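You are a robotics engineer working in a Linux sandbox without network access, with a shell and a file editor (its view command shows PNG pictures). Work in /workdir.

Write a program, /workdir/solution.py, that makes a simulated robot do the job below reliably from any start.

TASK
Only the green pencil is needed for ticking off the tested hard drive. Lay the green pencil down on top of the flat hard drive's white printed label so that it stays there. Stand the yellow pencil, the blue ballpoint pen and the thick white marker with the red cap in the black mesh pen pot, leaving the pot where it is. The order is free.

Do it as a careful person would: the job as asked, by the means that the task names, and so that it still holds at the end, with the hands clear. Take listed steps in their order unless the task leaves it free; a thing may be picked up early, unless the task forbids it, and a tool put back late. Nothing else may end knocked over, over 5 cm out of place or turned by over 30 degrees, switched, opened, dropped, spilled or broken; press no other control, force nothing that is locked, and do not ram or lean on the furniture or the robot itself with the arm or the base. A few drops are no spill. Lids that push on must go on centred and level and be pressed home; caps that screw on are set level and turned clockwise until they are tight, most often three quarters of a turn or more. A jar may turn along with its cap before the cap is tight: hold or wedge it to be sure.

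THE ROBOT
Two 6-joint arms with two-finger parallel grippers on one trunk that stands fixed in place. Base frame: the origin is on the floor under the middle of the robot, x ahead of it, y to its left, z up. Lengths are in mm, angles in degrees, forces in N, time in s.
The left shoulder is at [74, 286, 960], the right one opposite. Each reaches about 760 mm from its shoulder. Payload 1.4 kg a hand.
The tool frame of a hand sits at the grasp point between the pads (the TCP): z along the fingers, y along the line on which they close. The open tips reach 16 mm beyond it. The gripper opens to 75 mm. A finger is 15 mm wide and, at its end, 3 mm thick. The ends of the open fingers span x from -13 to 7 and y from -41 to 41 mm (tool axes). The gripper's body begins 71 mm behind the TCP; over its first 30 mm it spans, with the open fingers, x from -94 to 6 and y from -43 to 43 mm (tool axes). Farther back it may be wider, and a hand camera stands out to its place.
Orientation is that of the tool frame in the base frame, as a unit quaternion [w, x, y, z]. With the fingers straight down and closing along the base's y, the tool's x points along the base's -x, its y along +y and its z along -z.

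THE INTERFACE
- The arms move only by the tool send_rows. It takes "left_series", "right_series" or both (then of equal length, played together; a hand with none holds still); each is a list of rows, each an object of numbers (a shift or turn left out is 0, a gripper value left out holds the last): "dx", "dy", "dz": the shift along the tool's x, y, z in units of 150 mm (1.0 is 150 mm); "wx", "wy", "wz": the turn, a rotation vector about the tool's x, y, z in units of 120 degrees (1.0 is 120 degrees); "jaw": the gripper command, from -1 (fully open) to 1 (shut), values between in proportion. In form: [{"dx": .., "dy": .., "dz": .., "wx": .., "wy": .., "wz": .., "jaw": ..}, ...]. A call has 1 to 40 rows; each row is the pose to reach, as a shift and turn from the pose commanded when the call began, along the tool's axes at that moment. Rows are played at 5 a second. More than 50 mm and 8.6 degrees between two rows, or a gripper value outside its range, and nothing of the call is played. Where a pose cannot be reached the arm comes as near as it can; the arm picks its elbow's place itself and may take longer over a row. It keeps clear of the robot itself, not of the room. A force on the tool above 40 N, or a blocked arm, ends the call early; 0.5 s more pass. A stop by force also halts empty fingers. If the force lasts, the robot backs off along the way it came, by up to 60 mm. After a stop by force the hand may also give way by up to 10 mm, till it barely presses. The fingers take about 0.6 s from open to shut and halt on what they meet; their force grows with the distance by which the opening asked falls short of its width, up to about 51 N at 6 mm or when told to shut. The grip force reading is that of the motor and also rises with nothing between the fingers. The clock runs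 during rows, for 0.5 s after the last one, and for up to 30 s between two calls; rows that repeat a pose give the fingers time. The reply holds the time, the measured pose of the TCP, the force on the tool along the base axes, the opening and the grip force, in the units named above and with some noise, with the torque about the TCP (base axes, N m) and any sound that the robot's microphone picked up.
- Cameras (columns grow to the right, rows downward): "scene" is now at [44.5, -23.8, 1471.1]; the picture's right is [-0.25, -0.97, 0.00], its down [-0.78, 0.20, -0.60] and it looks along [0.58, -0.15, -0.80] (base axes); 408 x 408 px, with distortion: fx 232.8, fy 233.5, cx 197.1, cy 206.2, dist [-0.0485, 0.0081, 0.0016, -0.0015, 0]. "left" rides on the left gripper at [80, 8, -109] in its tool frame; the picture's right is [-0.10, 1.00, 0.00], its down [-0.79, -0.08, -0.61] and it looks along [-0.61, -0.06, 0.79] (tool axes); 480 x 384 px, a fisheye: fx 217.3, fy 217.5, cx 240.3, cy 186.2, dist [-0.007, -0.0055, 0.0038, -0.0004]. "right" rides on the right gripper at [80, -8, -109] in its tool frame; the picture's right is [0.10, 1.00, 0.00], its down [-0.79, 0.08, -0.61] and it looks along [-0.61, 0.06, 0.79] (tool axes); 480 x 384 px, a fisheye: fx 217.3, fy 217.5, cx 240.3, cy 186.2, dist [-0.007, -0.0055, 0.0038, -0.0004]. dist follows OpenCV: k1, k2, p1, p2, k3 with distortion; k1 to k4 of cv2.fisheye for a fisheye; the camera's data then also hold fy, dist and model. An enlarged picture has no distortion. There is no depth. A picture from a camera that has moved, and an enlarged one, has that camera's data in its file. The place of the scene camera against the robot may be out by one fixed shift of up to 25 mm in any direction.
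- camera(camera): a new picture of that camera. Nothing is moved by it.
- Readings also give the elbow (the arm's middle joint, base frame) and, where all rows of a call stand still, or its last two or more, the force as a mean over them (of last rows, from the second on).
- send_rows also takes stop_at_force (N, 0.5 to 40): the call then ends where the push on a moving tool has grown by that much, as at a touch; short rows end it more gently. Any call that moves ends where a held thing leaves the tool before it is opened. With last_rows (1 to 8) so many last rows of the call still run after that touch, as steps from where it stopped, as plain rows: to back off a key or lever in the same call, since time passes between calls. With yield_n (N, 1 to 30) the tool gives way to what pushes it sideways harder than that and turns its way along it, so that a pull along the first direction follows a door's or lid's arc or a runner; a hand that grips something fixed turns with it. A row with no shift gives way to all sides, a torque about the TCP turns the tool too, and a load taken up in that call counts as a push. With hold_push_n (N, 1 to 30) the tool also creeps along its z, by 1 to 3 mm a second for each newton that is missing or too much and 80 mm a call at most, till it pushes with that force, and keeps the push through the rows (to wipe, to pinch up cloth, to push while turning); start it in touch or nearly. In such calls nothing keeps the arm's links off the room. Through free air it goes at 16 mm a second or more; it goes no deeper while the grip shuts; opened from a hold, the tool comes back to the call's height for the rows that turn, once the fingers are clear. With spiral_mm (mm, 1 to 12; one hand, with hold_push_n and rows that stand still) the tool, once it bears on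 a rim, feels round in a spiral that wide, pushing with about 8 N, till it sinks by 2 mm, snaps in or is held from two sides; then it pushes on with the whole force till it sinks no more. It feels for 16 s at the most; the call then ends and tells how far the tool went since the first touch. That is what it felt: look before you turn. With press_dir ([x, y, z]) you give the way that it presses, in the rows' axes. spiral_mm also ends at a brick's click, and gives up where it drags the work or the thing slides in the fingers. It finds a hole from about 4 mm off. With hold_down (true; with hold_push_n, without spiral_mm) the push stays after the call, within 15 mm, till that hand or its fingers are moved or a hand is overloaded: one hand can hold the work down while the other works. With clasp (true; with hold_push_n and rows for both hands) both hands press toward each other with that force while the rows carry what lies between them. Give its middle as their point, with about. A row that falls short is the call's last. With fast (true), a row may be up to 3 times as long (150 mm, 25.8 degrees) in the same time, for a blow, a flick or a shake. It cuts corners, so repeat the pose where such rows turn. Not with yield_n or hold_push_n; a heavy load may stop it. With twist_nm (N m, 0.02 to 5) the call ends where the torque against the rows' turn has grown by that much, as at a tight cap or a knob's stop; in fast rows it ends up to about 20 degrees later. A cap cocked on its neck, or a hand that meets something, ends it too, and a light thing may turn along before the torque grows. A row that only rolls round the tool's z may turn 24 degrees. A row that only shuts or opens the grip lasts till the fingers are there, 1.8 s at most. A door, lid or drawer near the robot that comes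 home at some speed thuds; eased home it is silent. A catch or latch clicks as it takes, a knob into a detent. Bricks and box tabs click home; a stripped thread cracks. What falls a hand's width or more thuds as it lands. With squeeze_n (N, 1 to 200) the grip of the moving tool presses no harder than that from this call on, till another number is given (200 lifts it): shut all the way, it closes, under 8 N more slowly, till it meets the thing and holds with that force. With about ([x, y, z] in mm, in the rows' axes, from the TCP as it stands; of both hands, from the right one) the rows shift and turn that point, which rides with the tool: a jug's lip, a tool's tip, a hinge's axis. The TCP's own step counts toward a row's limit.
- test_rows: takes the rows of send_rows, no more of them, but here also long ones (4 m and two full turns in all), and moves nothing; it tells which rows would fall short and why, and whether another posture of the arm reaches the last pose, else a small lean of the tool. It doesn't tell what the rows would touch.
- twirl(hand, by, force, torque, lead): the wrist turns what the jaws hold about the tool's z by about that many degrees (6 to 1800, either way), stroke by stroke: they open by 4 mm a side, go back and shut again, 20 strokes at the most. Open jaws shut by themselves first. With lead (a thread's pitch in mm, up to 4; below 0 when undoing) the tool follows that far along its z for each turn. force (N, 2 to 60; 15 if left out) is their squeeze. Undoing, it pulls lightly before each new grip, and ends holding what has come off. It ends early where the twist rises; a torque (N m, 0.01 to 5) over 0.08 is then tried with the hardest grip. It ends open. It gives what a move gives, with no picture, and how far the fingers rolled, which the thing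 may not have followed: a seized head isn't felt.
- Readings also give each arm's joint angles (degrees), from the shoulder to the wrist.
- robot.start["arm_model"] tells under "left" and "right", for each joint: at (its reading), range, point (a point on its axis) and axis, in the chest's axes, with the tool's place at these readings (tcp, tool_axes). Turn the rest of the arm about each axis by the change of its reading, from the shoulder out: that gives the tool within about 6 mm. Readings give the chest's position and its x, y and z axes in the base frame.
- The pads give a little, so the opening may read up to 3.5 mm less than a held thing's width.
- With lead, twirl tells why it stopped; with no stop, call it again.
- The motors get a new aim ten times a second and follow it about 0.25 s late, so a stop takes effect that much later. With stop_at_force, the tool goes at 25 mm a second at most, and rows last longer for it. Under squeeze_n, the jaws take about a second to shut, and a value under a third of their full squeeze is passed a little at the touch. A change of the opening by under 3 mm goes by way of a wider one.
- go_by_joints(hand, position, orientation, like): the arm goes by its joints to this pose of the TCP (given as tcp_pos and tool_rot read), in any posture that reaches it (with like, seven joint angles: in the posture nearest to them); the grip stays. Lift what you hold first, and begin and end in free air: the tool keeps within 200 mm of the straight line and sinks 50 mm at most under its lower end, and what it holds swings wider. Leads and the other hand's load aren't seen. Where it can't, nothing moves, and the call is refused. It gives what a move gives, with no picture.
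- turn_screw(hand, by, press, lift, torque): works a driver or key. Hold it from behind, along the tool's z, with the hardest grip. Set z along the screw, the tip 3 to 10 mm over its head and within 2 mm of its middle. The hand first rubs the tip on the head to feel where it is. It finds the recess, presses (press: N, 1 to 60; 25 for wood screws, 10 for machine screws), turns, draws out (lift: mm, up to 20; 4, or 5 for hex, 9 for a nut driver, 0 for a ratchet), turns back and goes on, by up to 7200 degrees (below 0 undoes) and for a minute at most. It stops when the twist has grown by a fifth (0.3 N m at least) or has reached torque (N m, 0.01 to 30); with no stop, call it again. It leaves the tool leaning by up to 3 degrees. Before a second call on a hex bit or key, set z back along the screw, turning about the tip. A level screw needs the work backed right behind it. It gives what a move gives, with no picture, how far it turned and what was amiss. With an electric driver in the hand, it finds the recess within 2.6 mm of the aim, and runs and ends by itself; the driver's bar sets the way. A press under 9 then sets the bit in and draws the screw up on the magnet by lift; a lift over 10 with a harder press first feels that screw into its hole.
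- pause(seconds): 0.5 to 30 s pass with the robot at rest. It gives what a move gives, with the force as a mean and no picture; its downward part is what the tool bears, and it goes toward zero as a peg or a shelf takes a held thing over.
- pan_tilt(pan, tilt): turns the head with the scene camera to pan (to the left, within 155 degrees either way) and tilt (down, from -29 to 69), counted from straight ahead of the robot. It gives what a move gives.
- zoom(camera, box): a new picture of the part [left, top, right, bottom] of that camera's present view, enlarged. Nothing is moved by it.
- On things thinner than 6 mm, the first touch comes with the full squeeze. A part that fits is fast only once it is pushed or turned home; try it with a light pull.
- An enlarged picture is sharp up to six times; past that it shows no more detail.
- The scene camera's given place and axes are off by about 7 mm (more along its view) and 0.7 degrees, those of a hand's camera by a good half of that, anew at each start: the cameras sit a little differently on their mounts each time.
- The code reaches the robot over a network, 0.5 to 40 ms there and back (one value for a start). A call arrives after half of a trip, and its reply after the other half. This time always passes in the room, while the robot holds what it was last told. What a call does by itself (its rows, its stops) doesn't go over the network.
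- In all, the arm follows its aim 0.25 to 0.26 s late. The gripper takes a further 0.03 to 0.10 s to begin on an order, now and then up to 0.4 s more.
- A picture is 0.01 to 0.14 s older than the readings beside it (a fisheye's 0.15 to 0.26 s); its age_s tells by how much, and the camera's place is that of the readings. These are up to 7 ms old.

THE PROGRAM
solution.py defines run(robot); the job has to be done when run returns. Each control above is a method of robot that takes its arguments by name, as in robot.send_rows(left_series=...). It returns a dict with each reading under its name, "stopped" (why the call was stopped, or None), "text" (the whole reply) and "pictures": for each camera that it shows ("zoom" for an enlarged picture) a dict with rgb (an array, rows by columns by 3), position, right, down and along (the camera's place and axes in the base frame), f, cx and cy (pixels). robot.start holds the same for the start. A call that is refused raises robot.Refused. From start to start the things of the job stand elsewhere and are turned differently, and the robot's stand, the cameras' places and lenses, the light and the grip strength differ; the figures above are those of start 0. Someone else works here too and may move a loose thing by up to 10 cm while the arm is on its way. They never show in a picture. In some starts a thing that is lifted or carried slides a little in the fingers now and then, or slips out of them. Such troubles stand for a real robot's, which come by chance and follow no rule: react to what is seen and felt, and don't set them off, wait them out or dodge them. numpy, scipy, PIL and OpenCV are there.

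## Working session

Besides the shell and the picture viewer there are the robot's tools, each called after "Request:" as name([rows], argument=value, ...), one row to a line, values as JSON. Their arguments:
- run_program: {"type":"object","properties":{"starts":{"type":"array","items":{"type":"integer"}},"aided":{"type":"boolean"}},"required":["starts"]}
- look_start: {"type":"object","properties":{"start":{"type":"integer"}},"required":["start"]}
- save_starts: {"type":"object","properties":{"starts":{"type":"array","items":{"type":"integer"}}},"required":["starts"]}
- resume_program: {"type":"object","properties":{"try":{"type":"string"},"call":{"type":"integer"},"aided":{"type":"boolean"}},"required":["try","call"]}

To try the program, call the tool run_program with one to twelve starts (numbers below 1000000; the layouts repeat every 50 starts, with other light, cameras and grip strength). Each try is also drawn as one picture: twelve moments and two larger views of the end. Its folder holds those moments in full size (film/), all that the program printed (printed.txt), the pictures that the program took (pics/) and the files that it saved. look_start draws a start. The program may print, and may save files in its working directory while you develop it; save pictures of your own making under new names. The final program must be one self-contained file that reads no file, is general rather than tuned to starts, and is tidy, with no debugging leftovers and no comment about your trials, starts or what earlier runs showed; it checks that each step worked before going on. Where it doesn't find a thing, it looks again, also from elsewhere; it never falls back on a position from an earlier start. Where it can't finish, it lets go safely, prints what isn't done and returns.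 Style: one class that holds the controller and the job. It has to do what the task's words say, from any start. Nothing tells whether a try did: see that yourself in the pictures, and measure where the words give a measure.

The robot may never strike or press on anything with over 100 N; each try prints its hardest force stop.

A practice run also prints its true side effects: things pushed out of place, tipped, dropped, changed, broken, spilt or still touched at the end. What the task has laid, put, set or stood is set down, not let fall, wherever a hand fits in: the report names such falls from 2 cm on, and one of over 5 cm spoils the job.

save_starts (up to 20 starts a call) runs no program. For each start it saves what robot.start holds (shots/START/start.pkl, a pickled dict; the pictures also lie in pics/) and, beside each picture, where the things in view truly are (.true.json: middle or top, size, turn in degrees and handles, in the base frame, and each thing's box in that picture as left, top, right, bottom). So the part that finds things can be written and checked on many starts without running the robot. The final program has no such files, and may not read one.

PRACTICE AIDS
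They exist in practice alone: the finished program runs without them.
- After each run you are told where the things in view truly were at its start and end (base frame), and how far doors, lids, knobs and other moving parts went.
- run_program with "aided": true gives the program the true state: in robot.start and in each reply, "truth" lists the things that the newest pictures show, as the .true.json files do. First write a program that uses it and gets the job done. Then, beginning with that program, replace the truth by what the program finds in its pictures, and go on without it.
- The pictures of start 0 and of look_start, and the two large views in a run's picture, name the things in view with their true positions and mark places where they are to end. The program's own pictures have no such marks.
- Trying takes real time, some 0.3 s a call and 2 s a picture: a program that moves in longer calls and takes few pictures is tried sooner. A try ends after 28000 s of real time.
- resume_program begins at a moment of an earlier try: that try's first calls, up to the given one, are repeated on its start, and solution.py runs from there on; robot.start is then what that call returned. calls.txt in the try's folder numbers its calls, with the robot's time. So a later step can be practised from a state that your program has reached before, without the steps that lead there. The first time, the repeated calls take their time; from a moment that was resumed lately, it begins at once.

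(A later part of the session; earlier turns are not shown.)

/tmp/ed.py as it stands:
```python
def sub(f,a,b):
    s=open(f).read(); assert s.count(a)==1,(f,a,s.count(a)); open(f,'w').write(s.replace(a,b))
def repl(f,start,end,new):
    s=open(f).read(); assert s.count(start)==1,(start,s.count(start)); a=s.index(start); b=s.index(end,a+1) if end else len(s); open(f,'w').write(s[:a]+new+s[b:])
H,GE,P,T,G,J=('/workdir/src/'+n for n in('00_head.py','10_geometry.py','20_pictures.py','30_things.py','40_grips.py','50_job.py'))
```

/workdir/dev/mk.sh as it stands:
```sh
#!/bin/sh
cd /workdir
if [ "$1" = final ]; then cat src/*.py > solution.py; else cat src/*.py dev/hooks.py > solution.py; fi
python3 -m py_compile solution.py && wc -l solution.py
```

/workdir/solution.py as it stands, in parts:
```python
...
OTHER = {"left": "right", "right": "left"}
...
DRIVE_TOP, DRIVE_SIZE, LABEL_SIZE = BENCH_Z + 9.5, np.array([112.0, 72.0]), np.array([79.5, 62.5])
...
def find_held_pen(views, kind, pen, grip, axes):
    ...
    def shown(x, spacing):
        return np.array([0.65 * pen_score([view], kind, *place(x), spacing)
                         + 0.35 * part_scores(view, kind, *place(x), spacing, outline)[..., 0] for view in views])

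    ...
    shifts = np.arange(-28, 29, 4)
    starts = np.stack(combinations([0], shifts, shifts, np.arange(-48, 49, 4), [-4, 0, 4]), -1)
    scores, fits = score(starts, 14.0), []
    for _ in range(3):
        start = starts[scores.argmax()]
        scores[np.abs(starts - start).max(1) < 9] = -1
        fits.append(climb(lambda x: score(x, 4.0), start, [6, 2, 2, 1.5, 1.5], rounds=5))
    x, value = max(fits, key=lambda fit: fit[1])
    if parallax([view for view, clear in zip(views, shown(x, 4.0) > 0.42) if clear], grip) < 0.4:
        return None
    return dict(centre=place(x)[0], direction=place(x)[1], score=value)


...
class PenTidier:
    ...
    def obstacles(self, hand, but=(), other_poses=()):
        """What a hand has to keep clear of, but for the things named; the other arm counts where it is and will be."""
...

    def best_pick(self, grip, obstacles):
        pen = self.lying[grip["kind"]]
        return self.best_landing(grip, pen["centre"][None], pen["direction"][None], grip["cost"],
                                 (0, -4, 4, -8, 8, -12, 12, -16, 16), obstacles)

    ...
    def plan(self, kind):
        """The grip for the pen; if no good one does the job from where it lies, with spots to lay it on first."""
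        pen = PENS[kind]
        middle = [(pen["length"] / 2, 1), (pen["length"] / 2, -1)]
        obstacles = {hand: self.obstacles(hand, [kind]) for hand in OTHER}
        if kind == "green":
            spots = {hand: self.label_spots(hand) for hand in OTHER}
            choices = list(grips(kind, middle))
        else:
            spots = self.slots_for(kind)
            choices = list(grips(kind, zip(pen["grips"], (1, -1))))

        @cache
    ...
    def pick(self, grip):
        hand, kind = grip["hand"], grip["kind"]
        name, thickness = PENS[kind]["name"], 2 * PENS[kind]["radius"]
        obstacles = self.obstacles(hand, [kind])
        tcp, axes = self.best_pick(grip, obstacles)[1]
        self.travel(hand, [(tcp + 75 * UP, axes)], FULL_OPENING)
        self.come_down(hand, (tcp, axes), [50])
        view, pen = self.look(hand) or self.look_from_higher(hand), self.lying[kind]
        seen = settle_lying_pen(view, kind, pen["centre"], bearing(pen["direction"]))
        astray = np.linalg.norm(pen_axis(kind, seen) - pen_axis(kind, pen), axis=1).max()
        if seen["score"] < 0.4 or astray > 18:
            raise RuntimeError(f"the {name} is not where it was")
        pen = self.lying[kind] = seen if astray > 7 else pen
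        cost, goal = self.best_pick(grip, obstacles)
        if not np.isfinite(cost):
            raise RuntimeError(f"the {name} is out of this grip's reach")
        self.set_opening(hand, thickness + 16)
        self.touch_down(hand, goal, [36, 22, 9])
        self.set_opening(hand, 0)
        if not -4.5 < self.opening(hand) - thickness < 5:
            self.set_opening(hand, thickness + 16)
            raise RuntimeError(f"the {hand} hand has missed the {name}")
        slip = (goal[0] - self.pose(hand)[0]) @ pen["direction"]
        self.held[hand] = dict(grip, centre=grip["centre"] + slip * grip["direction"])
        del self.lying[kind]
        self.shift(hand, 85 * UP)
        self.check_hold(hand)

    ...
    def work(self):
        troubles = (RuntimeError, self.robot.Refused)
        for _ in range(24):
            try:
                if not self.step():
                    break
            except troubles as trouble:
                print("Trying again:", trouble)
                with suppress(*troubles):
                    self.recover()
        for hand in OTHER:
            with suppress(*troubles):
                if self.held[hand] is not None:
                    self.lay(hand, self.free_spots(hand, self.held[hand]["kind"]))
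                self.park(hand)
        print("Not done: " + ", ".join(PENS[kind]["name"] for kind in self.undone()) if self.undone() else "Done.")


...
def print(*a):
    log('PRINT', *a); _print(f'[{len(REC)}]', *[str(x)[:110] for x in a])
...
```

```bash
cd /workdir && python - <<'EOF'
exec(open('/tmp/ed.py').read())
sub(T,"shown(x, 4.0) > 0.42","shown(x, 4.0) > 0.36")
sub(J,'''    def best_pick(self, grip, obstacles):''','''    def around_pen(self, hand, kind):
        """What a hand has to keep clear of as it picks a pen, which may lie on the drive."""
        return self.obstacles(hand, [kind, "drive"] if self.lying[kind]["centre"][2] > DRIVE_TOP else [kind])

    def best_pick(self, grip, obstacles):''')
sub(J,"obstacles = {hand: self.obstacles(hand, [kind]) for hand in OTHER}","obstacles = {hand: self.around_pen(hand, kind) for hand in OTHER}")
sub(J,"        obstacles = self.obstacles(hand, [kind])\n","        obstacles = self.around_pen(hand, kind)\n")
sub(J,"troubles = (RuntimeError, self.robot.Refused)","troubles = (RuntimeError, ValueError, self.robot.Refused)")
EOF
dev/mk.sh final; awk 'length>120{print FILENAME": "FNR}' solution.py; python -m pyflakes solution.py 2>&1 | head; python - <<'EOF'
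import re,ast
s=open('/workdir/solution.py').read(); t=ast.parse(s)
names=[n.name for n in ast.walk(t) if isinstance(n,ast.FunctionDef)]+[x.id for n in t.body if isinstance(n,ast.Assign) for tt in n.targets for x in ast.walk(tt) if isinstance(x,ast.Name)]+[a.asname or a.name for n in t.body if isinstance(n,(ast.Import,ast.ImportFrom)) for a in n.names]
print([n for n in names if len(re.findall(r'\b'+n+r'\b',s))<2])
EOF
dev/mk.sh
```

```text
1497 solution.py
python3.13: No module named pyflakes
['__init__']
1603 solution.py
```

Request:
run_program(starts=[100,102,107,111,114,118,121,123,124,103,105,108], aided=false)

```text
start 100: the program ran to its end; ended at 563 s after 379 calls; force stops 0; side effects: none; picture: runs/016_start100/film.png
truly, at the start (base frame, mm): pencil middle [415.0, -151.0, 764.0], turned 88.0 degrees; hard drive middle [597.0, -298.0, 764.0], turned 80.0 degrees; pencil middle [433.0, 26.0, 764.0], turned -63.0 degrees; pot of pens top [571.0, 38.0, 764.0], turned 174.0 degrees; pen middle [505.0, -141.0, 765.0], turned 154.0 degrees; marker pen middle [580.0, 158.0, 769.0], turned 16.0 degrees; pen middle [558.0, 64.0, 835.0], turned -66.0 degrees; pen middle [582.0, 12.0, 835.0], turned 110.0 degrees; pen pot middle [571.0, 38.0, 809.0], turned 174.0 degrees; memory module middle [696.0, 162.0, 765.0], turned -90.0 degrees; rechargeable cell middle [716.0, -136.0, 767.0], turned -82.0 degrees; antistatic tray middle [715.0, 160.0, 767.0], turned -90.0 degrees; rechargeable cell middle [728.0, -169.0, 767.0], turned -113.0 degrees
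truly, at the end (base frame, mm): pencil middle [595.0, -294.0, 772.0], turned 68.0 degrees; hard drive middle [596.0, -297.0, 764.0], turned 80.0 degrees; pencil middle [568.0, 57.0, 837.0], turned 132.0 degrees; pot of pens top [571.0, 38.0, 764.0], turned 174.0 degrees; pen middle [590.0, 23.0, 833.0], turned 143.0 degrees; marker pen middle [563.0, 24.0, 832.0], turned 136.0 degrees; cleaning swab middle [685.0, 412.0, 763.0], turned -87.0 degrees; flux remover beaker middle [785.0, 402.0, 823.0], turned -90.0 degrees
truly, parts that move: memory test key slides from 0 (shut) to 2 (open) mm: -0 at the start, -0 to -0 on the way, -0 at the end; brass wool slides from 0 (shut) to 11 (open) mm: -0 at the start, -0 to -0 on the way, -0 at the end; clone key slides from 0 (shut) to 2 (open) mm: -0 at the start, -0 to -0 on the way, -0 at the end; drive dock switch turns from -12 (shut) to 12 (open) degrees: -12 at the start, -12 to -12 on the way, -12 at the end; first contact spring slides from 0 (shut) to 2 (open) mm: -0 at the start, -0 to -0 on the way, -0 at the end; second contact spring slides from 0 (shut) to 2 (open) mm: -0 at the start, -0 to -0 on the way, -0 at the end; first control key slides from 0 (shut) to 3 (open) mm: -0 at the start, -0 to -0 on the way, -0 at the end
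[379] Done.

start 102: the program ran to its end; ended at 545 s after 372 calls; force stops 0; side effects: none; picture: runs/016_start102/film.png
truly, at the start (base frame, mm): pencil middle [593.0, -284.0, 764.0], turned 35.0 degrees; hard drive middle [667.0, -122.0, 764.0], turned 87.0 degrees; pencil middle [498.0, 81.0, 764.0], turned 92.0 degrees; pot of pens top [642.0, 224.0, 764.0], turned 126.0 degrees; pen middle [585.0, -22.0, 765.0], turned 104.0 degrees; marker pen middle [497.0, 256.0, 769.0], turned -35.0 degrees; pen middle [630.0, 199.0, 835.0], turned 62.0 degrees; pen middle [653.0, 251.0, 835.0], turned -114.0 degrees; pen pot middle [642.0, 224.0, 809.0], turned 126.0 degrees; laptop fan wheel middle [549.0, -655.0, 785.0], turned to 0.0 degrees (shut 0.0, open 360.0)
truly, at the end (base frame, mm): pencil middle [670.0, -115.0, 772.0], turned 42.0 degrees; hard drive middle [667.0, -122.0, 764.0], turned 87.0 degrees; pencil middle [658.0, 197.0, 849.0], turned 111.0 degrees; pot of pens top [642.0, 224.0, 764.0], turned 126.0 degrees; pen middle [644.0, 233.0, 823.0], turned -39.0 degrees; marker pen middle [628.0, 227.0, 831.0], turned -73.0 degrees; pen middle [653.0, 250.0, 834.0], turned -115.0 degrees; battery lock slider middle [509.0, -631.0, 791.0], slid to 0.0 (shut 0.0, open 3.0); pen middle [630.0, 199.0, 835.0], turned 62.0 degrees; laptop fan wheel middle [549.0, -655.0, 785.0], turned to 0.0 degrees (shut 0.0, open 360.0)
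truly, parts that move: laptop fan wheel turns from 0 (shut) to 360 (open) degrees: 0 at the start, 0 to 0 on the way, 0 at the end; battery lock slider slides from 0 (shut) to 3 (open) mm: 0 at the start, 0 to 0 on the way, 0 at the end; brass wool slides from 0 (shut) to 11 (open) mm: -0 at the start, -0 to -0 on the way, -0 at the end; memory test key slides from 0 (shut) to 2 (open) mm: -0 at the start, -0 to -0 on the way, -0 at the end; second contact spring slides from 0 (shut) to 2 (open) mm: -0 at the start, -0 to -0 on the way, -0 at the end; first contact spring slides from 0 (shut) to 2 (open) mm: -0 at the start, -0 to -0 on the way, -0 at the end; first control key slides from 0 (shut) to 3 (open) mm: -0 at the start, -0 to -0 on the way, -0 at the end; first shift key slides from 0 (shut) to 3 (open) mm: -0 at the start, -0 to -0 on the way, -0 at the end
[372] Done.

start 107: the program ran to its end; ended at 655 s after 431 calls; force stops 0; side effects: none; picture: runs/016_start107/film.png
truly, at the start (base frame, mm): pencil middle [394.0, -183.0, 764.0], turned 98.0 degrees; hard drive middle [518.0, -289.0, 764.0], turned 147.0 degrees; pencil middle [436.0, 57.0, 764.0], turned 0.0 degrees; pot of pens top [540.0, 136.0, 764.0], turned 151.0 degrees; pen middle [481.0, -34.0, 765.0], turned 85.0 degrees; marker pen middle [492.0, 330.0, 769.0], turned 77.0 degrees; pen middle [540.0, 108.0, 835.0], turned 87.0 degrees; pen middle [539.0, 165.0, 835.0], turned -89.0 degrees; pen pot middle [540.0, 136.0, 809.0], turned 151.0 degrees; memory module middle [646.0, 212.0, 765.0], turned -90.0 degrees; antistatic tray middle [665.0, 210.0, 767.0], turned -90.0 degrees; rechargeable cell middle [666.0, -86.0, 767.0], turned -82.0 degrees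; memory module middle [684.0, 206.0, 765.0], turned -90.0 degrees; rechargeable cell middle [678.0, -119.0, 767.0], turned -113.0 degrees
truly, at the end (base frame, mm): pencil middle [514.0, -288.0, 772.0], turned 148.0 degrees; hard drive middle [519.0, -288.0, 764.0], turned 147.0 degrees; pencil middle [570.0, 147.0, 850.0], turned -157.0 degrees; pot of pens top [540.0, 136.0, 764.0], turned 151.0 degrees; pen middle [559.0, 123.0, 832.0], turned 137.0 degrees; marker pen middle [524.0, 137.0, 831.0], turned -30.0 degrees; solder reel middle [588.0, -568.0, 793.0], turned -90.0 degrees; caddy screw middle [542.0, -632.0, 790.0], turned to 0.0 degrees (shut 0.0, open 720.0); laptop fan wheel middle [449.0, -654.0, 785.0], turned to 0.0 degrees (shut 0.0, open 360.0); dust brush middle [624.0, -392.0, 765.0], turned 90.0 degrees; caddy screw middle [605.0, -639.0, 790.0], turned to 0.0 degrees (shut 0.0, open 720.0); cleaning swab middle [635.0, 462.0, 763.0], turned -87.0 degrees; pen middle [539.0, 165.0, 834.0], turned -90.0 degrees
truly, parts that move: battery lock slider slides from 0 (shut) to 3 (open) mm: 0 at the start, 0 to 0 on the way, 0 at the end; laptop fan wheel turns from 0 (shut) to 360 (open) degrees: 0 at the start, 0 to 0 on the way, 0 at the end; first control key slides from 0 (shut) to 3 (open) mm: -0 at the start, -0 to -0 on the way, -0 at the end; alt key slides from 0 (shut) to 3 (open) mm: -0 at the start, -0 to -0 on the way, -0 at the end; caddy screw turns from 0 (shut) to 720 (open) degrees: 0 at the start, 0 to 0 on the way, 0 at the end; menu key slides from 0 (shut) to 3 (open) mm: -0 at the start, -0 to -0 on the way, -0 at the end; caddy screw turns from 0 (shut) to 720 (open) degrees: 0 at the start, 0 to 0 on the way, 0 at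 the end; memory test key slides from 0 (shut) to 2 (open) mm: -0 at the start, -0 to -0 on the way, -0 at the end
[90] Trying again: the left hand has lost the blue ballpoint pen
[431] Done.

start 111: the program ran to its end; ended at 606 s after 418 calls; force stops 0; side effects: none; picture: runs/016_start111/film.png
truly, at the start (base frame, mm): pencil middle [537.0, -236.0, 764.0], turned -25.0 degrees; hard drive middle [615.0, -126.0, 764.0], turned -84.0 degrees; pencil middle [438.0, 29.0, 764.0], turned -83.0 degrees; pot of pens top [597.0, 259.0, 764.0], turned -50.0 degrees; pen middle [579.0, 133.0, 765.0], turned 165.0 degrees; marker pen middle [438.0, 332.0, 769.0], turned -92.0 degrees; pen middle [588.0, 232.0, 835.0], turned 70.0 degrees; pen middle [608.0, 285.0, 835.0], turned -114.0 degrees; pen pot middle [597.0, 259.0, 809.0], turned -50.0 degrees; laptop fan wheel middle [499.0, -604.0, 785.0], turned to 0.0 degrees (shut 0.0, open 360.0); solder reel middle [638.0, -518.0, 793.0], turned -90.0 degrees; memory module middle [493.0, -740.0, 782.0], turned -96.0 degrees; memory module middle [503.0, -741.0, 786.0], turned -96.0 degrees; memory module middle [696.0, 262.0, 765.0], turned -90.0 degrees; drive caddy middle [616.0, -644.0, 785.0], turned -96.0 degrees; laptop lid middle [534.0, -734.0, 764.0], turned to -0.0 degrees (shut 0.0, open 130.0)
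truly, at the end (base frame, mm): pencil middle [620.0, -127.0, 772.0], turned 35.0 degrees; hard drive middle [613.0, -122.0, 764.0], turned -84.0 degrees; pencil middle [629.0, 265.0, 850.0], turned -177.0 degrees; pot of pens top [597.0, 259.0, 764.0], turned -50.0 degrees; pen middle [614.0, 245.0, 832.0], turned 137.0 degrees; marker pen middle [582.0, 268.0, 831.0], turned -62.0 degrees; pen middle [608.0, 285.0, 835.0], turned -114.0 degrees; battery lock slider middle [459.0, -581.0, 791.0], slid to 0.0 (shut 0.0, open 3.0); pen middle [588.0, 232.0, 834.0], turned 70.0 degrees; laptop fan wheel middle [499.0, -604.0, 785.0], turned to 0.0 degrees (shut 0.0, open 360.0); caddy screw middle [592.0, -582.0, 790.0], turned to 0.0 degrees (shut 0.0, open 720.0); solder reel middle [638.0, -518.0, 793.0], turned -90.0 degrees; pen pot middle [597.0, 259.0, 809.0], turned -50.0 degrees; caddy screw middle [655.0, -589.0, 790.0], turned to 0.0 degrees (shut 0.0, open 720.0); drive caddy middle [616.0, -644.0, 785.0], turned -96.0 degrees
truly, parts that move: laptop fan wheel turns from 0 (shut) to 360 (open) degrees: 0 at the start, 0 to 0 on the way, 0 at the end; laptop lid turns from 0 (shut) to 130 (open) degrees: -0 at the start, -0 to -0 on the way, -0 at the end; battery lock slider slides from 0 (shut) to 3 (open) mm: 0 at the start, 0 to 0 on the way, 0 at the end; caddy screw turns from 0 (shut) to 720 (open) degrees: 0 at the start, 0 to 0 on the way, 0 at the end; caddy screw turns from 0 (shut) to 720 (open) degrees: 0 at the start, 0 to 0 on the way, 0 at the end; first contact spring slides from 0 (shut) to 2 (open) mm: -0 at the start, -0 to -0 on the way, -0 at the end; second contact spring slides from 0 (shut) to 2 (open) mm: -0 at the start, -0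 to -0 on the way, -0 at the end; memory test key slides from 0 (shut) to 2 (open) mm: -0 at the start, -0 to -0 on the way, -0 at the end
[89] Trying again: the left hand has lost the blue ballpoint pen
[418] Done.

start 114: the program ran to its end; ended at 597 s after 391 calls; force stops 4, the hardest at 40 N; side effects: none; picture: runs/016_start114/film.png
truly, at the start (base frame, mm): pencil middle [540.0, -275.0, 764.0], turned -129.0 degrees; hard drive middle [590.0, -60.0, 764.0], turned -39.0 degrees; pencil middle [478.0, 144.0, 764.0], turned 86.0 degrees; pot of pens top [606.0, 118.0, 764.0], turned -178.0 degrees; pen middle [589.0, 37.0, 765.0], turned 178.0 degrees; marker pen middle [536.0, 375.0, 769.0], turned -176.0 degrees; pen middle [590.0, 142.0, 835.0], turned -58.0 degrees; pen middle [620.0, 93.0, 835.0], turned 118.0 degrees; pen pot middle [606.0, 118.0, 809.0], turned -178.0 degrees; rechargeable cell middle [716.0, -86.0, 767.0], turned -82.0 degrees; rechargeable cell middle [728.0, -119.0, 767.0], turned -113.0 degrees
truly, at the end (base frame, mm): pencil middle [592.0, -61.0, 772.0], turned 156.0 degrees; hard drive middle [590.0, -60.0, 764.0], turned -39.0 degrees; pencil middle [619.0, 147.0, 849.0], turned -103.0 degrees; pot of pens top [606.0, 118.0, 764.0], turned -178.0 degrees; pen middle [630.0, 115.0, 833.0], turned 174.0 degrees; marker pen middle [595.0, 105.0, 831.0], turned 81.0 degrees; solder reel middle [638.0, -568.0, 793.0], turned -90.0 degrees; caddy screw middle [592.0, -632.0, 790.0], turned to 0.0 degrees (shut 0.0, open 720.0); laptop fan wheel middle [499.0, -654.0, 785.0], turned to 0.0 degrees (shut 0.0, open 360.0); dust brush middle [674.0, -392.0, 765.0], turned 90.0 degrees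; card reader middle [676.0, -590.0, 764.0], turned 77.0 degrees
truly, parts that move: laptop fan wheel turns from 0 (shut) to 360 (open) degrees: 0 at the start, 0 to 0 on the way, 0 at the end; space key slides from 0 (shut) to 3 (open) mm: -0 at the start, -0 to -0 on the way, -0 at the end; caddy screw turns from 0 (shut) to 720 (open) degrees: 0 at the start, 0 to 0 on the way, 0 at the end; caddy screw turns from 0 (shut) to 720 (open) degrees: 0 at the start, 0 to 0 on the way, 0 at the end; first control key slides from 0 (shut) to 3 (open) mm: -0 at the start, -0 to -0 on the way, -0 at the end; menu key slides from 0 (shut) to 3 (open) mm: -0 at the start, -0 to -0 on the way, -0 at the end; alt key slides from 0 (shut) to 3 (open) mm: -0 at the start, -0 to -0 on the way, -0 at the end; first shift key slides from 0 (shut) to 3 (open) mm: -0 at the start, -0 to -0 on the way, -0 at the end
[371] Trying again: stopped in row 2 (right hand): the force on the tool passed its limit at 40 N (the readings are from after the
[391] Done.

start 118: the program ran to its end; ended at 583 s after 390 calls; force stops 0; side effects: none; picture: runs/016_start118/film.png
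truly, at the start (base frame, mm): pencil middle [466.0, -205.0, 764.0], turned -69.0 degrees; hard drive middle [571.0, -227.0, 764.0], turned 88.0 degrees; pencil middle [423.0, -9.0, 764.0], turned 84.0 degrees; pot of pens top [641.0, 53.0, 764.0], turned 176.0 degrees; pen middle [551.0, -58.0, 765.0], turned -22.0 degrees; marker pen middle [506.0, 320.0, 769.0], turned 12.0 degrees; laptop fan wheel middle [499.0, -654.0, 785.0], turned to 0.0 degrees (shut 0.0, open 360.0); memory module middle [493.0, -790.0, 782.0], turned -96.0 degrees; memory module middle [503.0, -791.0, 786.0], turned -96.0 degrees; solder reel middle [638.0, -568.0, 793.0], turned -90.0 degrees; pen middle [627.0, 78.0, 835.0], turned -64.0 degrees; drive caddy middle [616.0, -694.0, 785.0], turned -96.0 degrees; laptop lid middle [534.0, -784.0, 764.0], turned to -0.0 degrees (shut 0.0, open 130.0); laptop middle [533.0, -784.0, 780.0], turned -96.0 degrees; pen middle [653.0, 27.0, 835.0], turned 112.0 degrees; pen pot middle [641.0, 53.0, 809.0], turned 176.0 degrees
truly, at the end (base frame, mm): pencil middle [570.0, -223.0, 772.0], turned -100.0 degrees; hard drive middle [571.0, -227.0, 764.0], turned 88.0 degrees; pencil middle [656.0, 81.0, 850.0], turned -100.0 degrees; pot of pens top [641.0, 53.0, 764.0], turned 176.0 degrees; pen middle [666.0, 53.0, 833.0], turned 178.0 degrees; marker pen middle [621.0, 44.0, 832.0], turned 12.0 degrees; laptop fan wheel middle [499.0, -654.0, 785.0], turned to 0.0 degrees (shut 0.0, open 360.0); solder reel middle [638.0, -568.0, 793.0], turned -90.0 degrees; caddy screw middle [592.0, -632.0, 790.0], turned to 0.0 degrees (shut 0.0, open 720.0)
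truly, parts that move: laptop fan wheel turns from 0 (shut) to 360 (open) degrees: 0 at the start, 0 to 0 on the way, 0 at the end; laptop lid turns from 0 (shut) to 130 (open) degrees: -0 at the start, -0 to -0 on the way, -0 at the end; space key slides from 0 (shut) to 3 (open) mm: -0 at the start, -0 to -0 on the way, -0 at the end; function key slides from 0 (shut) to 3 (open) mm: -0 at the start, -0 to -0 on the way, -0 at the end; caddy screw turns from 0 (shut) to 720 (open) degrees: 0 at the start, 0 to 0 on the way, 0 at the end; memory test key slides from 0 (shut) to 2 (open) mm: -0 at the start, -0 to -0 on the way, -0 at the end; first contact spring slides from 0 (shut) to 2 (open) mm: -0 at the start, -0 to -0 on the way, -0 at the end; brass wool slides from 0 (shut) to 11 (open) mm: -0 at the start, -0 to -0 on the way, -0 at the end
[390] Done.

start 121: the program ran to its end; ended at 461 s after 299 calls; force stops 0; side effects: none; picture: runs/016_start121/film.png
truly, at the start (base frame, mm): pencil middle [378.0, -218.0, 764.0], turned -66.0 degrees; hard drive middle [520.0, -232.0, 764.0], turned 85.0 degrees; pencil middle [376.0, 126.0, 764.0], turned -91.0 degrees; pot of pens top [580.0, 36.0, 764.0], turned 109.0 degrees; pen middle [462.0, -68.0, 765.0], turned 100.0 degrees; marker pen middle [459.0, 202.0, 769.0], turned -90.0 degrees; pen middle [561.0, 15.0, 835.0], turned 45.0 degrees; pen middle [598.0, 58.0, 835.0], turned -131.0 degrees; pen pot middle [580.0, 36.0, 809.0], turned 109.0 degrees; rechargeable cell middle [666.0, -86.0, 767.0], turned -82.0 degrees; rechargeable cell middle [678.0, -119.0, 767.0], turned -113.0 degrees; memory module middle [646.0, 212.0, 765.0], turned -90.0 degrees; dust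 brush middle [624.0, -392.0, 765.0], turned 90.0 degrees; antistatic tray middle [665.0, 210.0, 767.0], turned -90.0 degrees; blue power board middle [680.0, -330.0, 779.0], turned -90.0 degrees; board holder middle [680.0, -330.0, 770.0], turned -90.0 degrees
truly, at the end (base frame, mm): pencil middle [517.0, -231.0, 772.0], turned 85.0 degrees; hard drive middle [520.0, -232.0, 764.0], turned 85.0 degrees; pencil middle [590.0, 6.0, 849.0], turned 93.0 degrees; pot of pens top [580.0, 36.0, 764.0], turned 109.0 degrees; pen middle [602.0, 40.0, 833.0], turned -164.0 degrees; marker pen middle [567.0, 48.0, 831.0], turned -51.0 degrees; cleaning swab middle [635.0, 462.0, 763.0], turned -87.0 degrees; flux remover beaker middle [735.0, 452.0, 823.0], turned -90.0 degrees; green circuit board middle [666.0, 348.0, 765.0], turned -71.0 degrees; solder reel middle [588.0, -568.0, 793.0], turned -90.0 degrees; caddy screw middle [542.0, -632.0, 790.0], turned to 0.0 degrees (shut 0.0, open 720.0); laptop fan wheel middle [449.0, -654.0, 785.0], turned to 0.0 degrees (shut 0.0, open 360.0)
truly, parts that move: battery lock slider slides from 0 (shut) to 3 (open) mm: 0 at the start, 0 to 0 on the way, 0 at the end; laptop fan wheel turns from 0 (shut) to 360 (open) degrees: 0 at the start, 0 to 0 on the way, 0 at the end; caddy screw turns from 0 (shut) to 720 (open) degrees: 0 at the start, 0 to 0 on the way, 0 at the end; memory test key slides from 0 (shut) to 2 (open) mm: -0 at the start, -0 to -0 on the way, -0 at the end; first contact spring slides from 0 (shut) to 2 (open) mm: -0 at the start, -0 to -0 on the way, -0 at the end; brass wool slides from 0 (shut) to 11 (open) mm: -0 at the start, -0 to -0 on the way, -0 at the end; second contact spring slides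 from 0 (shut) to 2 (open) mm: -0 at the start, -0 to -0 on the way, -0 at the end; drive dock switch turns from -12 (shut) to 12 (open) degrees: -12 at the start, -12 to -12 on the way, -12 at the end
[299] Done.

start 123: the program ran to its end; ended at 560 s after 370 calls; force stops 0; side effects: none; picture: runs/016_start123/film.png
truly, at the start (base frame, mm): pencil middle [462.0, -199.0, 764.0], turned 61.0 degrees; hard drive middle [591.0, -207.0, 764.0], turned 50.0 degrees; pencil middle [447.0, 4.0, 764.0], turned 64.0 degrees; pot of pens top [597.0, 104.0, 764.0], turned -12.0 degrees; pen middle [610.0, -56.0, 765.0], turned 126.0 degrees; marker pen middle [533.0, 366.0, 769.0], turned 164.0 degrees; laptop fan wheel middle [499.0, -654.0, 785.0], turned to 0.0 degrees (shut 0.0, open 360.0); pen middle [589.0, 131.0, 835.0], turned -76.0 degrees; pen middle [607.0, 77.0, 835.0], turned 108.0 degrees; pen pot middle [597.0, 104.0, 809.0], turned -12.0 degrees; solder reel middle [638.0, -568.0, 793.0], turned -90.0 degrees; memory module middle [493.0, -790.0, 782.0], turned -96.0 degrees
truly, at the end (base frame, mm): pencil middle [592.0, -208.0, 772.0], turned 42.0 degrees; hard drive middle [591.0, -207.0, 764.0], turned 50.0 degrees; pencil middle [605.0, 86.0, 837.0], turned 72.0 degrees; pen middle [611.0, 112.0, 829.0], turned 20.0 degrees; marker pen middle [594.0, 114.0, 826.0], turned 60.0 degrees; battery lock slider middle [459.0, -631.0, 791.0], slid to 0.0 (shut 0.0, open 3.0); solder reel middle [638.0, -568.0, 793.0], turned -90.0 degrees; laptop fan wheel middle [499.0, -654.0, 785.0], turned to 0.0 degrees (shut 0.0, open 360.0); caddy screw middle [592.0, -632.0, 790.0], turned to 0.0 degrees (shut 0.0,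 open 720.0); dust brush middle [674.0, -392.0, 765.0], turned 90.0 degrees
truly, parts that move: laptop fan wheel turns from 0 (shut) to 360 (open) degrees: 0 at the start, 0 to 0 on the way, 0 at the end; battery lock slider slides from 0 (shut) to 3 (open) mm: 0 at the start, 0 to 0 on the way, 0 at the end; caddy screw turns from 0 (shut) to 720 (open) degrees: 0 at the start, 0 to 0 on the way, 0 at the end; memory test key slides from 0 (shut) to 2 (open) mm: -0 at the start, -0 to -0 on the way, -0 at the end; brass wool slides from 0 (shut) to 11 (open) mm: -0 at the start, -0 to -0 on the way, -0 at the end; second contact spring slides from 0 (shut) to 2 (open) mm: -0 at the start, -0 to -0 on the way, -0 at the end; first contact spring slides from 0 (shut) to 2 (open) mm: -0 at the start, -0 to -0 on the way, -0 at the end; clone key slides from 0 (shut) to 2 (open) mm: -0 at the start, -0 to -0 on the way, -0 at the end
[40] Trying again: the left hand has lost the blue ballpoint pen
[370] Done.

start 124: the program ran to its end; ended at 551 s after 371 calls; force stops 0; side effects: none; picture: runs/016_start124/film.png
truly, at the start (base frame, mm): pencil middle [451.0, -288.0, 764.0], turned 62.0 degrees; hard drive middle [550.0, -253.0, 764.0], turned 91.0 degrees; pencil middle [411.0, -34.0, 764.0], turned 165.0 degrees; pot of pens top [580.0, 78.0, 764.0], turned 149.0 degrees; pen middle [559.0, -55.0, 765.0], turned 57.0 degrees; marker pen middle [516.0, 167.0, 769.0], turned 10.0 degrees; pen middle [579.0, 50.0, 835.0], turned 85.0 degrees; pen middle [579.0, 107.0, 835.0], turned -91.0 degrees; pen pot middle [580.0, 78.0, 809.0], turned 149.0 degrees; dust brush middle [624.0, -392.0, 765.0], turned 90.0 degrees; blue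 power board middle [680.0, -330.0, 779.0], turned -90.0 degrees; board holder middle [680.0, -330.0, 770.0], turned -90.0 degrees; rechargeable cell middle [666.0, -86.0, 767.0], turned -82.0 degrees; rechargeable cell middle [678.0, -119.0, 767.0], turned -113.0 degrees; iron cord middle [720.0, -205.0, 771.0]; battery lock slider middle [409.0, -631.0, 791.0], slid to 0.0 (shut 0.0, open 3.0)
truly, at the end (base frame, mm): pencil middle [548.0, -248.0, 772.0], turned 92.0 degrees; hard drive middle [550.0, -253.0, 764.0], turned 91.0 degrees; pencil middle [608.0, 93.0, 849.0], turned -150.0 degrees; pot of pens top [580.0, 78.0, 764.0], turned 149.0 degrees; pen middle [600.0, 67.0, 832.0], turned 151.0 degrees; marker pen middle [564.0, 78.0, 831.0], turned -11.0 degrees; cleaning swab middle [635.0, 462.0, 763.0], turned -87.0 degrees; flux remover beaker middle [735.0, 452.0, 823.0], turned -90.0 degrees; solder reel middle [588.0, -568.0, 793.0], turned -90.0 degrees; caddy screw middle [542.0, -632.0, 790.0], turned to 0.0 degrees (shut 0.0, open 720.0); laptop fan wheel middle [449.0, -654.0, 785.0], turned to 0.0 degrees (shut 0.0, open 360.0); dust brush middle [624.0, -392.0, 765.0], turned 90.0 degrees; green circuit board middle [666.0, 348.0, 765.0], turned -71.0 degrees
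truly, parts that move: battery lock slider slides from 0 (shut) to 3 (open) mm: 0 at the start, 0 to 0 on the way, 0 at the end; laptop fan wheel turns from 0 (shut) to 360 (open) degrees: 0 at the start, 0 to 0 on the way, 0 at the end; caddy screw turns from 0 (shut) to 720 (open) degrees: 0 at the start, 0 to 0 on the way, 0 at the end; memory test key slides from 0 (shut) to 2 (open) mm: -0 at the start, -0 to -0 on the way, -0 at the end; brass wool slides from 0 (shut) to 11 (open) mm: -0 at the start, -0 to -0 on the way, -0 at the end; first control key slides from 0 (shut) to 3 (open) mm: -0 at the start, -0 to -0 on the way, -0 at the end; menu key slides from 0 (shut) to 3 (open) mm: -0 at the start, -0 to -0 on the way, -0 at the end; clone key slides from 0 (shut) to 2 (open) mm: -0 at the start, -0 to -0 on the way, -0 at the end
[371] Done.

start 103: the program ran to its end; ended at 459 s after 291 calls; force stops 0; side effects: none; picture: runs/016_start103/film.png
truly, at the start (base frame, mm): pencil middle [451.0, -193.0, 764.0], turned 83.0 degrees; hard drive middle [561.0, -191.0, 764.0], turned -143.0 degrees; pencil middle [431.0, 151.0, 764.0], turned -94.0 degrees; pot of pens top [621.0, 68.0, 764.0], turned -47.0 degrees; pen middle [533.0, -36.0, 765.0], turned 93.0 degrees; marker pen middle [499.0, 340.0, 769.0], turned -51.0 degrees; pen middle [614.0, 40.0, 835.0], turned 73.0 degrees; laptop fan wheel middle [499.0, -654.0, 785.0], turned to 0.0 degrees (shut 0.0, open 360.0); pen middle [630.0, 95.0, 835.0], turned -111.0 degrees; pen pot middle [621.0, 68.0, 809.0], turned -47.0 degrees; solder reel middle [638.0, -568.0, 793.0], turned -90.0 degrees; memory module middle [493.0, -790.0, 782.0], turned -96.0 degrees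; memory module middle [503.0, -791.0, 786.0], turned -96.0 degrees; dust brush middle [674.0, -392.0, 765.0], turned 90.0 degrees
truly, at the end (base frame, mm): pencil middle [555.0, -196.0, 772.0], turned -97.0 degrees; hard drive middle [560.0, -191.0, 764.0], turned -143.0 degrees; pencil middle [647.0, 86.0, 850.0], turned -140.0 degrees; pot of pens top [621.0, 68.0, 764.0], turned -47.0 degrees; pen middle [636.0, 49.0, 833.0], turned 119.0 degrees; marker pen middle [603.0, 70.0, 831.0], turned -39.0 degrees; solder reel middle [638.0, -568.0, 793.0], turned -90.0 degrees; laptop fan wheel middle [499.0, -654.0, 785.0], turned to 0.0 degrees (shut 0.0, open 360.0); caddy screw middle [592.0, -632.0, 790.0], turned to 0.0 degrees (shut 0.0, open 720.0)
truly, parts that move: laptop fan wheel turns from 0 (shut) to 360 (open) degrees: 0 at the start, 0 to 0 on the way, 0 at the end; caddy screw turns from 0 (shut) to 720 (open) degrees: 0 at the start, 0 to 0 on the way, 0 at the end; memory test key slides from 0 (shut) to 2 (open) mm: -0 at the start, -0 to -0 on the way, -0 at the end; first contact spring slides from 0 (shut) to 2 (open) mm: -0 at the start, -0 to -0 on the way, -0 at the end; brass wool slides from 0 (shut) to 11 (open) mm: -0 at the start, -0 to -0 on the way, -0 at the end; second contact spring slides from 0 (shut) to 2 (open) mm: -0 at the start, -0 to -0 on the way, -0 at the end; drive dock switch turns from -12 (shut) to 12 (open) degrees: -12 at the start, -12 to -12 on the way, -12 at the end; clone key slides from 0 (shut) to 2 (open) mm: -0 at the start, -0 to -0 on the way, -0 at the end
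[291] Done.

start 105: the program ran to its end; ended at 565 s after 374 calls; force stops 0; side effects: none; picture: runs/016_start105/film.png
truly, at the start (base frame, mm): pencil middle [604.0, -232.0, 764.0], turned 13.0 degrees; hard drive middle [680.0, -53.0, 764.0], turned -82.0 degrees; pencil middle [494.0, 68.0, 764.0], turned -59.0 degrees; pot of pens top [659.0, 75.0, 764.0], turned -69.0 degrees; pen middle [565.0, -23.0, 765.0], turned -90.0 degrees; marker pen middle [599.0, 236.0, 769.0], turned 57.0 degrees; pen middle [642.0, 52.0, 835.0], turned 51.0 degrees; laptop fan wheel middle [549.0, -655.0, 785.0], turned to 0.0 degrees (shut 0.0, open 360.0); pen middle [677.0, 96.0, 835.0], turned -133.0 degrees; pen pot middle [659.0, 75.0, 809.0], turned -69.0 degrees
truly, at the end (base frame, mm): pencil middle [685.0, -58.0, 772.0], turned 45.0 degrees; hard drive middle [680.0, -53.0, 764.0], turned -82.0 degrees; pencil middle [691.0, 77.0, 850.0], turned -176.0 degrees; pot of pens top [659.0, 75.0, 764.0], turned -69.0 degrees; pen middle [667.0, 55.0, 831.0], turned 108.0 degrees; marker pen middle [648.0, 85.0, 831.0], turned -33.0 degrees; battery lock slider middle [509.0, -631.0, 791.0], slid to 0.0 (shut 0.0, open 3.0); laptop fan wheel middle [549.0, -655.0, 785.0], turned to 0.0 degrees (shut 0.0, open 360.0); caddy screw middle [642.0, -632.0, 790.0], turned to 0.0 degrees (shut 0.0, open 720.0); solder reel middle [688.0, -568.0, 793.0], turned -90.0 degrees
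truly, parts that move: laptop fan wheel turns from 0 (shut) to 360 (open) degrees: 0 at the start, 0 to 0 on the way, 0 at the end; battery lock slider slides from 0 (shut) to 3 (open) mm: 0 at the start, 0 to 0 on the way, 0 at the end; caddy screw turns from 0 (shut) to 720 (open) degrees: 0 at the start, 0 to 0 on the way, 0 at the end; memory test key slides from 0 (shut) to 2 (open) mm: -0 at the start, -0 to -0 on the way, -0 at the end; brass wool slides from 0 (shut) to 11 (open) mm: -0 at the start, -0 to -0 on the way, -0 at the end; second contact spring slides from 0 (shut) to 2 (open) mm: -0 at the start, -0 to -0 on the way, -0 at the end; first contact spring slides from 0 (shut) to 2 (open) mm: -0 at the start, -0 to -0 on the way, -0 at the end; space key slides from 0 (shut) to 3 (open) mm: -0 at the start, -0 to -0 on the way, -0 at the end
[374] Done.

start 108: the program ran to its end; ended at 467 s after 301 calls; force stops 0; side effects: none; picture: runs/016_start108/film.png
truly, at the start (base frame, mm): pencil middle [482.0, -276.0, 764.0], turned -66.0 degrees; hard drive middle [595.0, -220.0, 764.0], turned -142.0 degrees; pencil middle [480.0, 189.0, 764.0], turned -81.0 degrees; pot of pens top [557.0, 95.0, 764.0], turned -9.0 degrees; pen middle [444.0, -1.0, 765.0], turned 58.0 degrees; marker pen middle [573.0, 267.0, 769.0], turned -114.0 degrees; pen middle [548.0, 122.0, 835.0], turned -73.0 degrees; pen middle [568.0, 68.0, 835.0], turned 111.0 degrees; pen pot middle [557.0, 95.0, 809.0], turned -9.0 degrees; memory module middle [696.0, 212.0, 765.0], turned -90.0 degrees
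truly, at the end (base frame, mm): pencil middle [596.0, -224.0, 772.0], turned 76.0 degrees; hard drive middle [595.0, -220.0, 764.0], turned -142.0 degrees; pencil middle [588.0, 89.0, 849.0], turned 149.0 degrees; pen middle [569.0, 112.0, 831.0], turned -117.0 degrees; marker pen middle [546.0, 87.0, 831.0], turned 30.0 degrees; battery lock slider middle [459.0, -631.0, 791.0], slid to 0.0 (shut 0.0, open 3.0); solder reel middle [638.0, -568.0, 793.0], turned -90.0 degrees; caddy screw middle [592.0, -632.0, 790.0], turned to 0.0 degrees (shut 0.0, open 720.0); laptop fan wheel middle [499.0, -654.0, 785.0], turned to 0.0 degrees (shut 0.0, open 360.0); dust brush middle [674.0, -392.0, 765.0], turned 90.0 degrees
truly, parts that move: laptop fan wheel turns from 0 (shut) to 360 (open) degrees: 0 at the start, 0 to 0 on the way, 0 at the end; first control key slides from 0 (shut) to 3 (open) mm: -0 at the start, -0 to -0 on the way, -0 at the end; caddy screw turns from 0 (shut) to 720 (open) degrees: 0 at the start, 0 to 0 on the way, 0 at the end; caddy screw turns from 0 (shut) to 720 (open) degrees: 0 at the start, 0 to 0 on the way, 0 at the end; menu key slides from 0 (shut) to 3 (open) mm: -0 at the start, -0 to -0 on the way, -0 at the end; alt key slides from 0 (shut) to 3 (open) mm: -0 at the start, -0 to -0 on the way, -0 at the end; caddy screw turns from 0 (shut) to 720 (open) degrees: 0 at the start, 0 to 0 on the way, 0 at the end; memory test key slides from 0 (shut) to 2 (open) mm: -0 at the start, -0 to -0 on the way, -0 at the end
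[301] Done.
```

```bash
cd /workdir && tail -22 runs/016_start114/log.txt | cut -c1-260; python - <<'EOF'
import pickle
for s,rng in((114,range(352,380)),):
    st,R=pickle.load(open(f'/workdir/runs/016_start{s}/rec.pkl','rb'))
    for i in rng:
        n,kw,r=R[i]
        h='left' if 'left_series' in kw or kw.get('hand')=='left' else 'right'
        print(i+1,n,h,len(kw.get(h+'_series',[])),r.get('t'),r.get('right_tcp_pos'),r.get('right_gripper_width'),r.get('right_force'),(r.get('stopped') or '')[:40], r.get('right_joint angles') if i in (368,369,370,371) else '')
EOF
```

```text
[291]   insertion cost 0.5 gap 14 az -70 tilt 94 rise 160
[311] touch [ 1.5  0.8 -5.1] [-0.3 -0.6 -0.1] F [-1.8, -0.6, 1.1] lag 4.7
[311]   release yellow 20@58>29@63 6deg 
[327] survey lift -1 pot [592.8 113.2 760. ] label 0.89 {'green': 0.89} 3s
[330]   look left [-12.7  -4.9  -2.7   0.1  -0.7   0. ] d [-3.8  0.6 -0.7  0.1 -0.6  0.3]
[333]   look right [-14.6 -23.  -18.4  -2.8   7.4  -3.1] d [-18.5   0.5   8.2  -0.3   4.3  -1.6]
[334] standing black 0.21 20@-58>31@-58 7deg ; red 0.75 17@135>32@123 9deg ; blue 0.48 4@-27>28@-9 15deg ; marker 0.61 23@-137>18@-129 4deg ; yellow 0.56 19@59>32@67 8deg 
[336] PLAN green right 1 pitch -30.0  0s
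[339]   look right [-14.4  -7.7 -10.9   1.7   7.7  -2.9] d [ 0.2 15.3  7.5  4.4  0.3  0.3]
[339]   seen green 0.85 [2.8 2.6 0. ] 0.0
[350] touch [ 0.2 -1.3 -1. ] [-0.   0.1  0.1] F [-1.4, -0.3, 3.5] lag 8.1
[351] grip 6.1 46.1
[355]   look right [-11.1 -20.9 -16.8  -0.8   4.7  -2.8] d [  3.3 -13.2  -5.9  -2.5  -3.    0. ]
[355]   seen label 0.01 [-0.3  0.5  0. ] 0.47
[368] touch [ 1.3  2.3 -3.2] [ 0.3 -0.2  0.1] F [4.1, 3.0, 2.7] lag 6.0
[371] STOP stopped in row 2 (right hand): the force on the tool passed its limit at 40 N (the readings are from after the stop); the commanded pose is now the measured one
[371] PRINT Trying again: stopped in row 2 (right hand): the force on the tool passed its limit at 40 N (the readings are from after the stop); the commanded pose is now the measured one
[372] STOP stopped in row 2 (right hand): the force on the tool passed its limit at 40 N (the readings are from after the stop); the commanded pose is now the measured one
[375] STOP stopped in row 4 (right hand): the force on the tool passed its limit at 40 N (the readings are from after the stop); the commanded pose is now the measured one
[378] STOP stopped in row 3 (right hand): the force on the tool passed its limit at 40 N (the readings are from after the stop); the commanded pose is now the measured one
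[391] survey lift -1 pot [592.8 113.2 760. ] label 0.68 {'green': 0.88} 3s
[391] PRINT Done.
353 send_rows right 20 564.9 [594.5, -58.6, 875.3] 6.1 [1.4, 0.6, 0.6]  
354 send_rows right 4 566.2 [588.2, -60.8, 834.6] 6.1 [6.3, 4.3, -0.5]  
355 camera right 0 None None None None  
356 send_rows right 3 568.1 [590.4, -45.9, 850.0] 6.1 [-11.3, -7.5, -1.9]  
357 send_rows right 3 569.3 [588.1, -43.5, 828.2] 6.1 [-14.2, -8.2, -0.7]  
358 send_rows right 3 570.4 [588.4, -42.7, 816.7] 6.1 [-2.0, -2.5, 0.8]  
359 send_rows right 2 571.3 [588.5, -42.3, 814.3] 6.1 [1.7, 0.8, 1.4]  
360 send_rows right 2 572.3 [588.8, -42.5, 811.7] 6.1 [2.3, 1.4, 1.5]  
361 send_rows right 2 573.2 [588.7, -42.7, 809.2] 6.1 [1.1, 0.3, 1.2]  
362 send_rows right 2 574.1 [589.4, -42.3, 808.8] 6.1 [1.8, 1.0, 1.0]  
363 send_rows right 2 575.1 [589.2, -43.5, 805.5] 6.1 [-3.5, -2.0, 1.1]  
364 send_rows right 2 576.0 [588.8, -42.4, 803.9] 6.1 [-2.6, -1.1, 0.4]  
365 send_rows right 2 577.0 [589.2, -42.1, 800.1] 6.1 [0.4, 1.7, 2.0]  
366 send_rows right 2 577.9 [589.2, -42.6, 799.8] 6.1 [-3.8, -2.3, 2.0]  
367 send_rows right 2 578.8 [589.5, -42.5, 799.7] 6.1 [0.1, 0.8, 3.2]  
368 send_rows right 2 579.8 [589.5, -42.3, 800.0] 6.1 [4.1, 3.0, 2.7]  
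369 send_rows right 3 580.9 [590.8, -41.8, 800.3] 16.0 [4.0, 2.3, 2.7]  [29.7, 66.9, 0.0, 44.9, 42.5, 114.1, 46.2]
370 send_rows right 9 583.2 [564.7, -55.6, 833.3] 16.0 [-31.1, -19.7, -8.8]  [29.8, 72.8, 0.0, 23.4, 67.7, 114.1, 46.2]
371 send_rows right 20 584.0 [561.3, -57.7, 831.6] 40.3 [-24.2, -14.3, -0.5] stopped in row 2 (right hand): the force [29.7, 72.0, 0.0, 25.3, 67.4, 113.7, 46.1]
372 send_rows left 2 585.1 [537.5, -72.1, 795.4] 23.2 [-5.7, -2.5, -0.5] stopped in row 2 (right hand): the force [29.6, 74.1, 0.0, 28.8, 69.5, 113.8, 46.1]
373 send_rows left 2 586.0 [540.2, -70.4, 792.6] 23.2 [10.4, 7.9, -1.9]  
374 go_by_joints left 0 586.8 [538.6, -71.0, 791.0] 23.2 [10.5, 6.2, -0.7]  
375 send_rows right 9 588.0 [541.1, -69.5, 801.9] 23.2 [6.0, 2.9, -2.7] stopped in row 4 (right hand): the force 
376 send_rows left 2 588.9 [534.0, -73.5, 792.0] 23.2 [0.6, 1.0, -3.0]  
377 go_by_joints left 0 589.6 [534.1, -73.5, 792.2] 23.2 [0.8, 0.7, -2.2]  
378 send_rows right 9 590.7 [532.9, -73.2, 791.4] 23.2 [-2.5, -2.4, -0.5] stopped in row 3 (right hand): the force 
379 send_rows right 21 595.4 [468.2, -451.7, 1174.7] 74.9 [2.4, -0.6, 1.7]  
380 pan_tilt right 0 596.5 [468.2, -451.7, 1174.7] 74.9 [2.8, -0.7, 1.6]  
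```

```bash
cd /workdir && for s in 123 100 102; do d=runs/016_start$s; echo "== $d"; grep "release\|held \|standing\|PRINT\|insertion" $d/log.txt | sed -E 's/black [^;]*; //; s/ \[[^]]*\] shift/ sh/' | cut -c1-190; done
```

```text
== runs/016_start123
[23] standing red 0.95 18@-80>32@-74 8deg ; black 0.33 24@108>31@108 4deg 
[40] STOP stopped in row 9 (left hand): the held thing left the tool; the commanded pose is now the measured one
[40] PRINT Trying again: the left hand has lost the blue ballpoint pen
[64] standing red 0.95 18@-80>32@-74 8deg 
[81]   insertion cost 6.7 gap 3 az 38 tilt 80 rise 160
[89] held blue 0.72 sh [  1.8   4.  -10.3] 1.6deg 
[89]   insertion cost 7.2 gap 3 az 38 tilt 80 rise 160
[108]   release blue 5@36>21@41 10deg 
[131] standing red 0.76 18@-80>32@-74 8deg ; blue 0.67 3@40>31@37 17deg 
[198]   insertion cost 0.3 gap 13 az 38 tilt 91 rise 160
[210] held marker 0.43 sh [ 2.6  4.3 -2. ] 3.5deg 
[210]   insertion cost 0.8 gap 14 az 38 tilt 88 rise 160
[231]   release marker 16@-155>19@-161 2deg 
[254] standing red 0.85 18@-80>32@-74 8deg ; blue 0.57 3@40>31@37 17deg ; marker 0.60 23@-145>19@-143 2deg 
[273]   insertion cost 0.0 gap 13 az -46 tilt 85 rise 160
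[282] held yellow 0.69 sh [-6.  -3.7  3.6] 0.6deg 
[282]   insertion cost 0.6 gap 12 az -46 tilt 85 rise 160
[301]   release yellow 23@-16>30@-17 4deg 
[324] standing red 0.70 35@-32>29@178 33deg ; blue 0.37 18@-153>29@25 26deg ; marker 0.64 31@-143>24@80 29deg ; yellow 0.57 36@45>32@-83 33deg 
[370] PRINT Done.
== runs/016_start100
[23] standing red 0.80 15@114>32@114 10deg ; black 0.26 24@-68>31@-68 4deg 
[89]   insertion cost 1.0 gap 11 az -89 tilt 87 rise 160
[98] held blue 0.75 sh [10.4  8.9 -8.8] 1.7deg 
[98]   insertion cost 1.8 gap 8 az -89 tilt 87 rise 160
[117]   release blue 7@-24>27@-19 12deg 
[140] standing red 0.82 19@116>33@115 9deg ; blue 0.57 27@-12>33@-35 8deg 
[204]   insertion cost 0.4 gap 11 az 32 tilt 81 rise 160
[215] held marker 0.52 sh [15.1  2.1 -2.4] 1.4deg 
[215]   insertion cost 1.6 gap 11 az 32 tilt 82 rise 160
[234]   release marker 19@-162>21@-159 2deg 
[260] standing red 0.76 19@116>33@115 9deg ; blue 0.62 8@-46>31@-39 14deg ; marker 0.66 19@-162>21@-159 2deg 
[279]   insertion cost 0.7 gap 9 az 32 tilt 73 rise 160
[287] held yellow 0.52 sh [-7.9 -1.2  4.5] 1.5deg 
[287]   insertion cost 1.6 gap 8 az 32 tilt 74 rise 160
[307]   release yellow 20@40>31@41 7deg 
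[330] standing red 0.67 33@77>30@-140 32deg ; blue 0.41 8@-46>31@-39 14deg ; marker 0.68 19@-168>19@-104 12deg ; yellow 0.53 35@-30>34@113 35deg 
[379] PRINT Done.
== runs/016_start102
[23] standing red 0.86 21@58>32@62 7deg ; black 0.33 20@-114>31@-114 7deg 
[88]   insertion cost 4.3 gap 10 az -22 tilt 88 rise 160
[97] held blue 0.76 sh [ 0.6  0.1 -2.4] 3.1deg 
[97]   insertion cost 4.7 gap 10 az -23 tilt 87 rise 160
[116]   release blue 4@95>28@103 14deg 
[139] standing red 0.88 21@58>32@62 7deg ; blue 0.69 2@68>31@127 17deg 
[202]   insertion cost 4.8 gap 4 az -16 tilt 81 rise 160
[211] held marker 0.55 sh [ 6.4 -5.4 -3.2] 7.3deg 
[211]   insertion cost 6.0 gap 4 az -16 tilt 75 rise 160
[230]   release marker 15@-177>19@-177 2deg 
[253] standing red 0.76 21@58>32@62 7deg ; blue 0.47 35@-26>30@127 34deg ; marker 0.70 16@168>16@174 1deg 
[270]   insertion cost 0.3 gap 11 az -52 tilt 94 rise 160
[279] held yellow 0.68 sh [ -0.8 -11.3  -2.9] 3.9deg 
[279]   insertion cost 1.0 gap 12 az -52 tilt 93 rise 160
[300]   release yellow 19@-53>27@-57 5deg 
[323] standing red 0.76 21@58>32@62 7deg ; blue 0.42 35@-26>30@127 34deg ; marker 0.70 16@168>16@174 1deg ; yellow 0.56 19@-50>34@-60 10deg 
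[372] PRINT Done.
```

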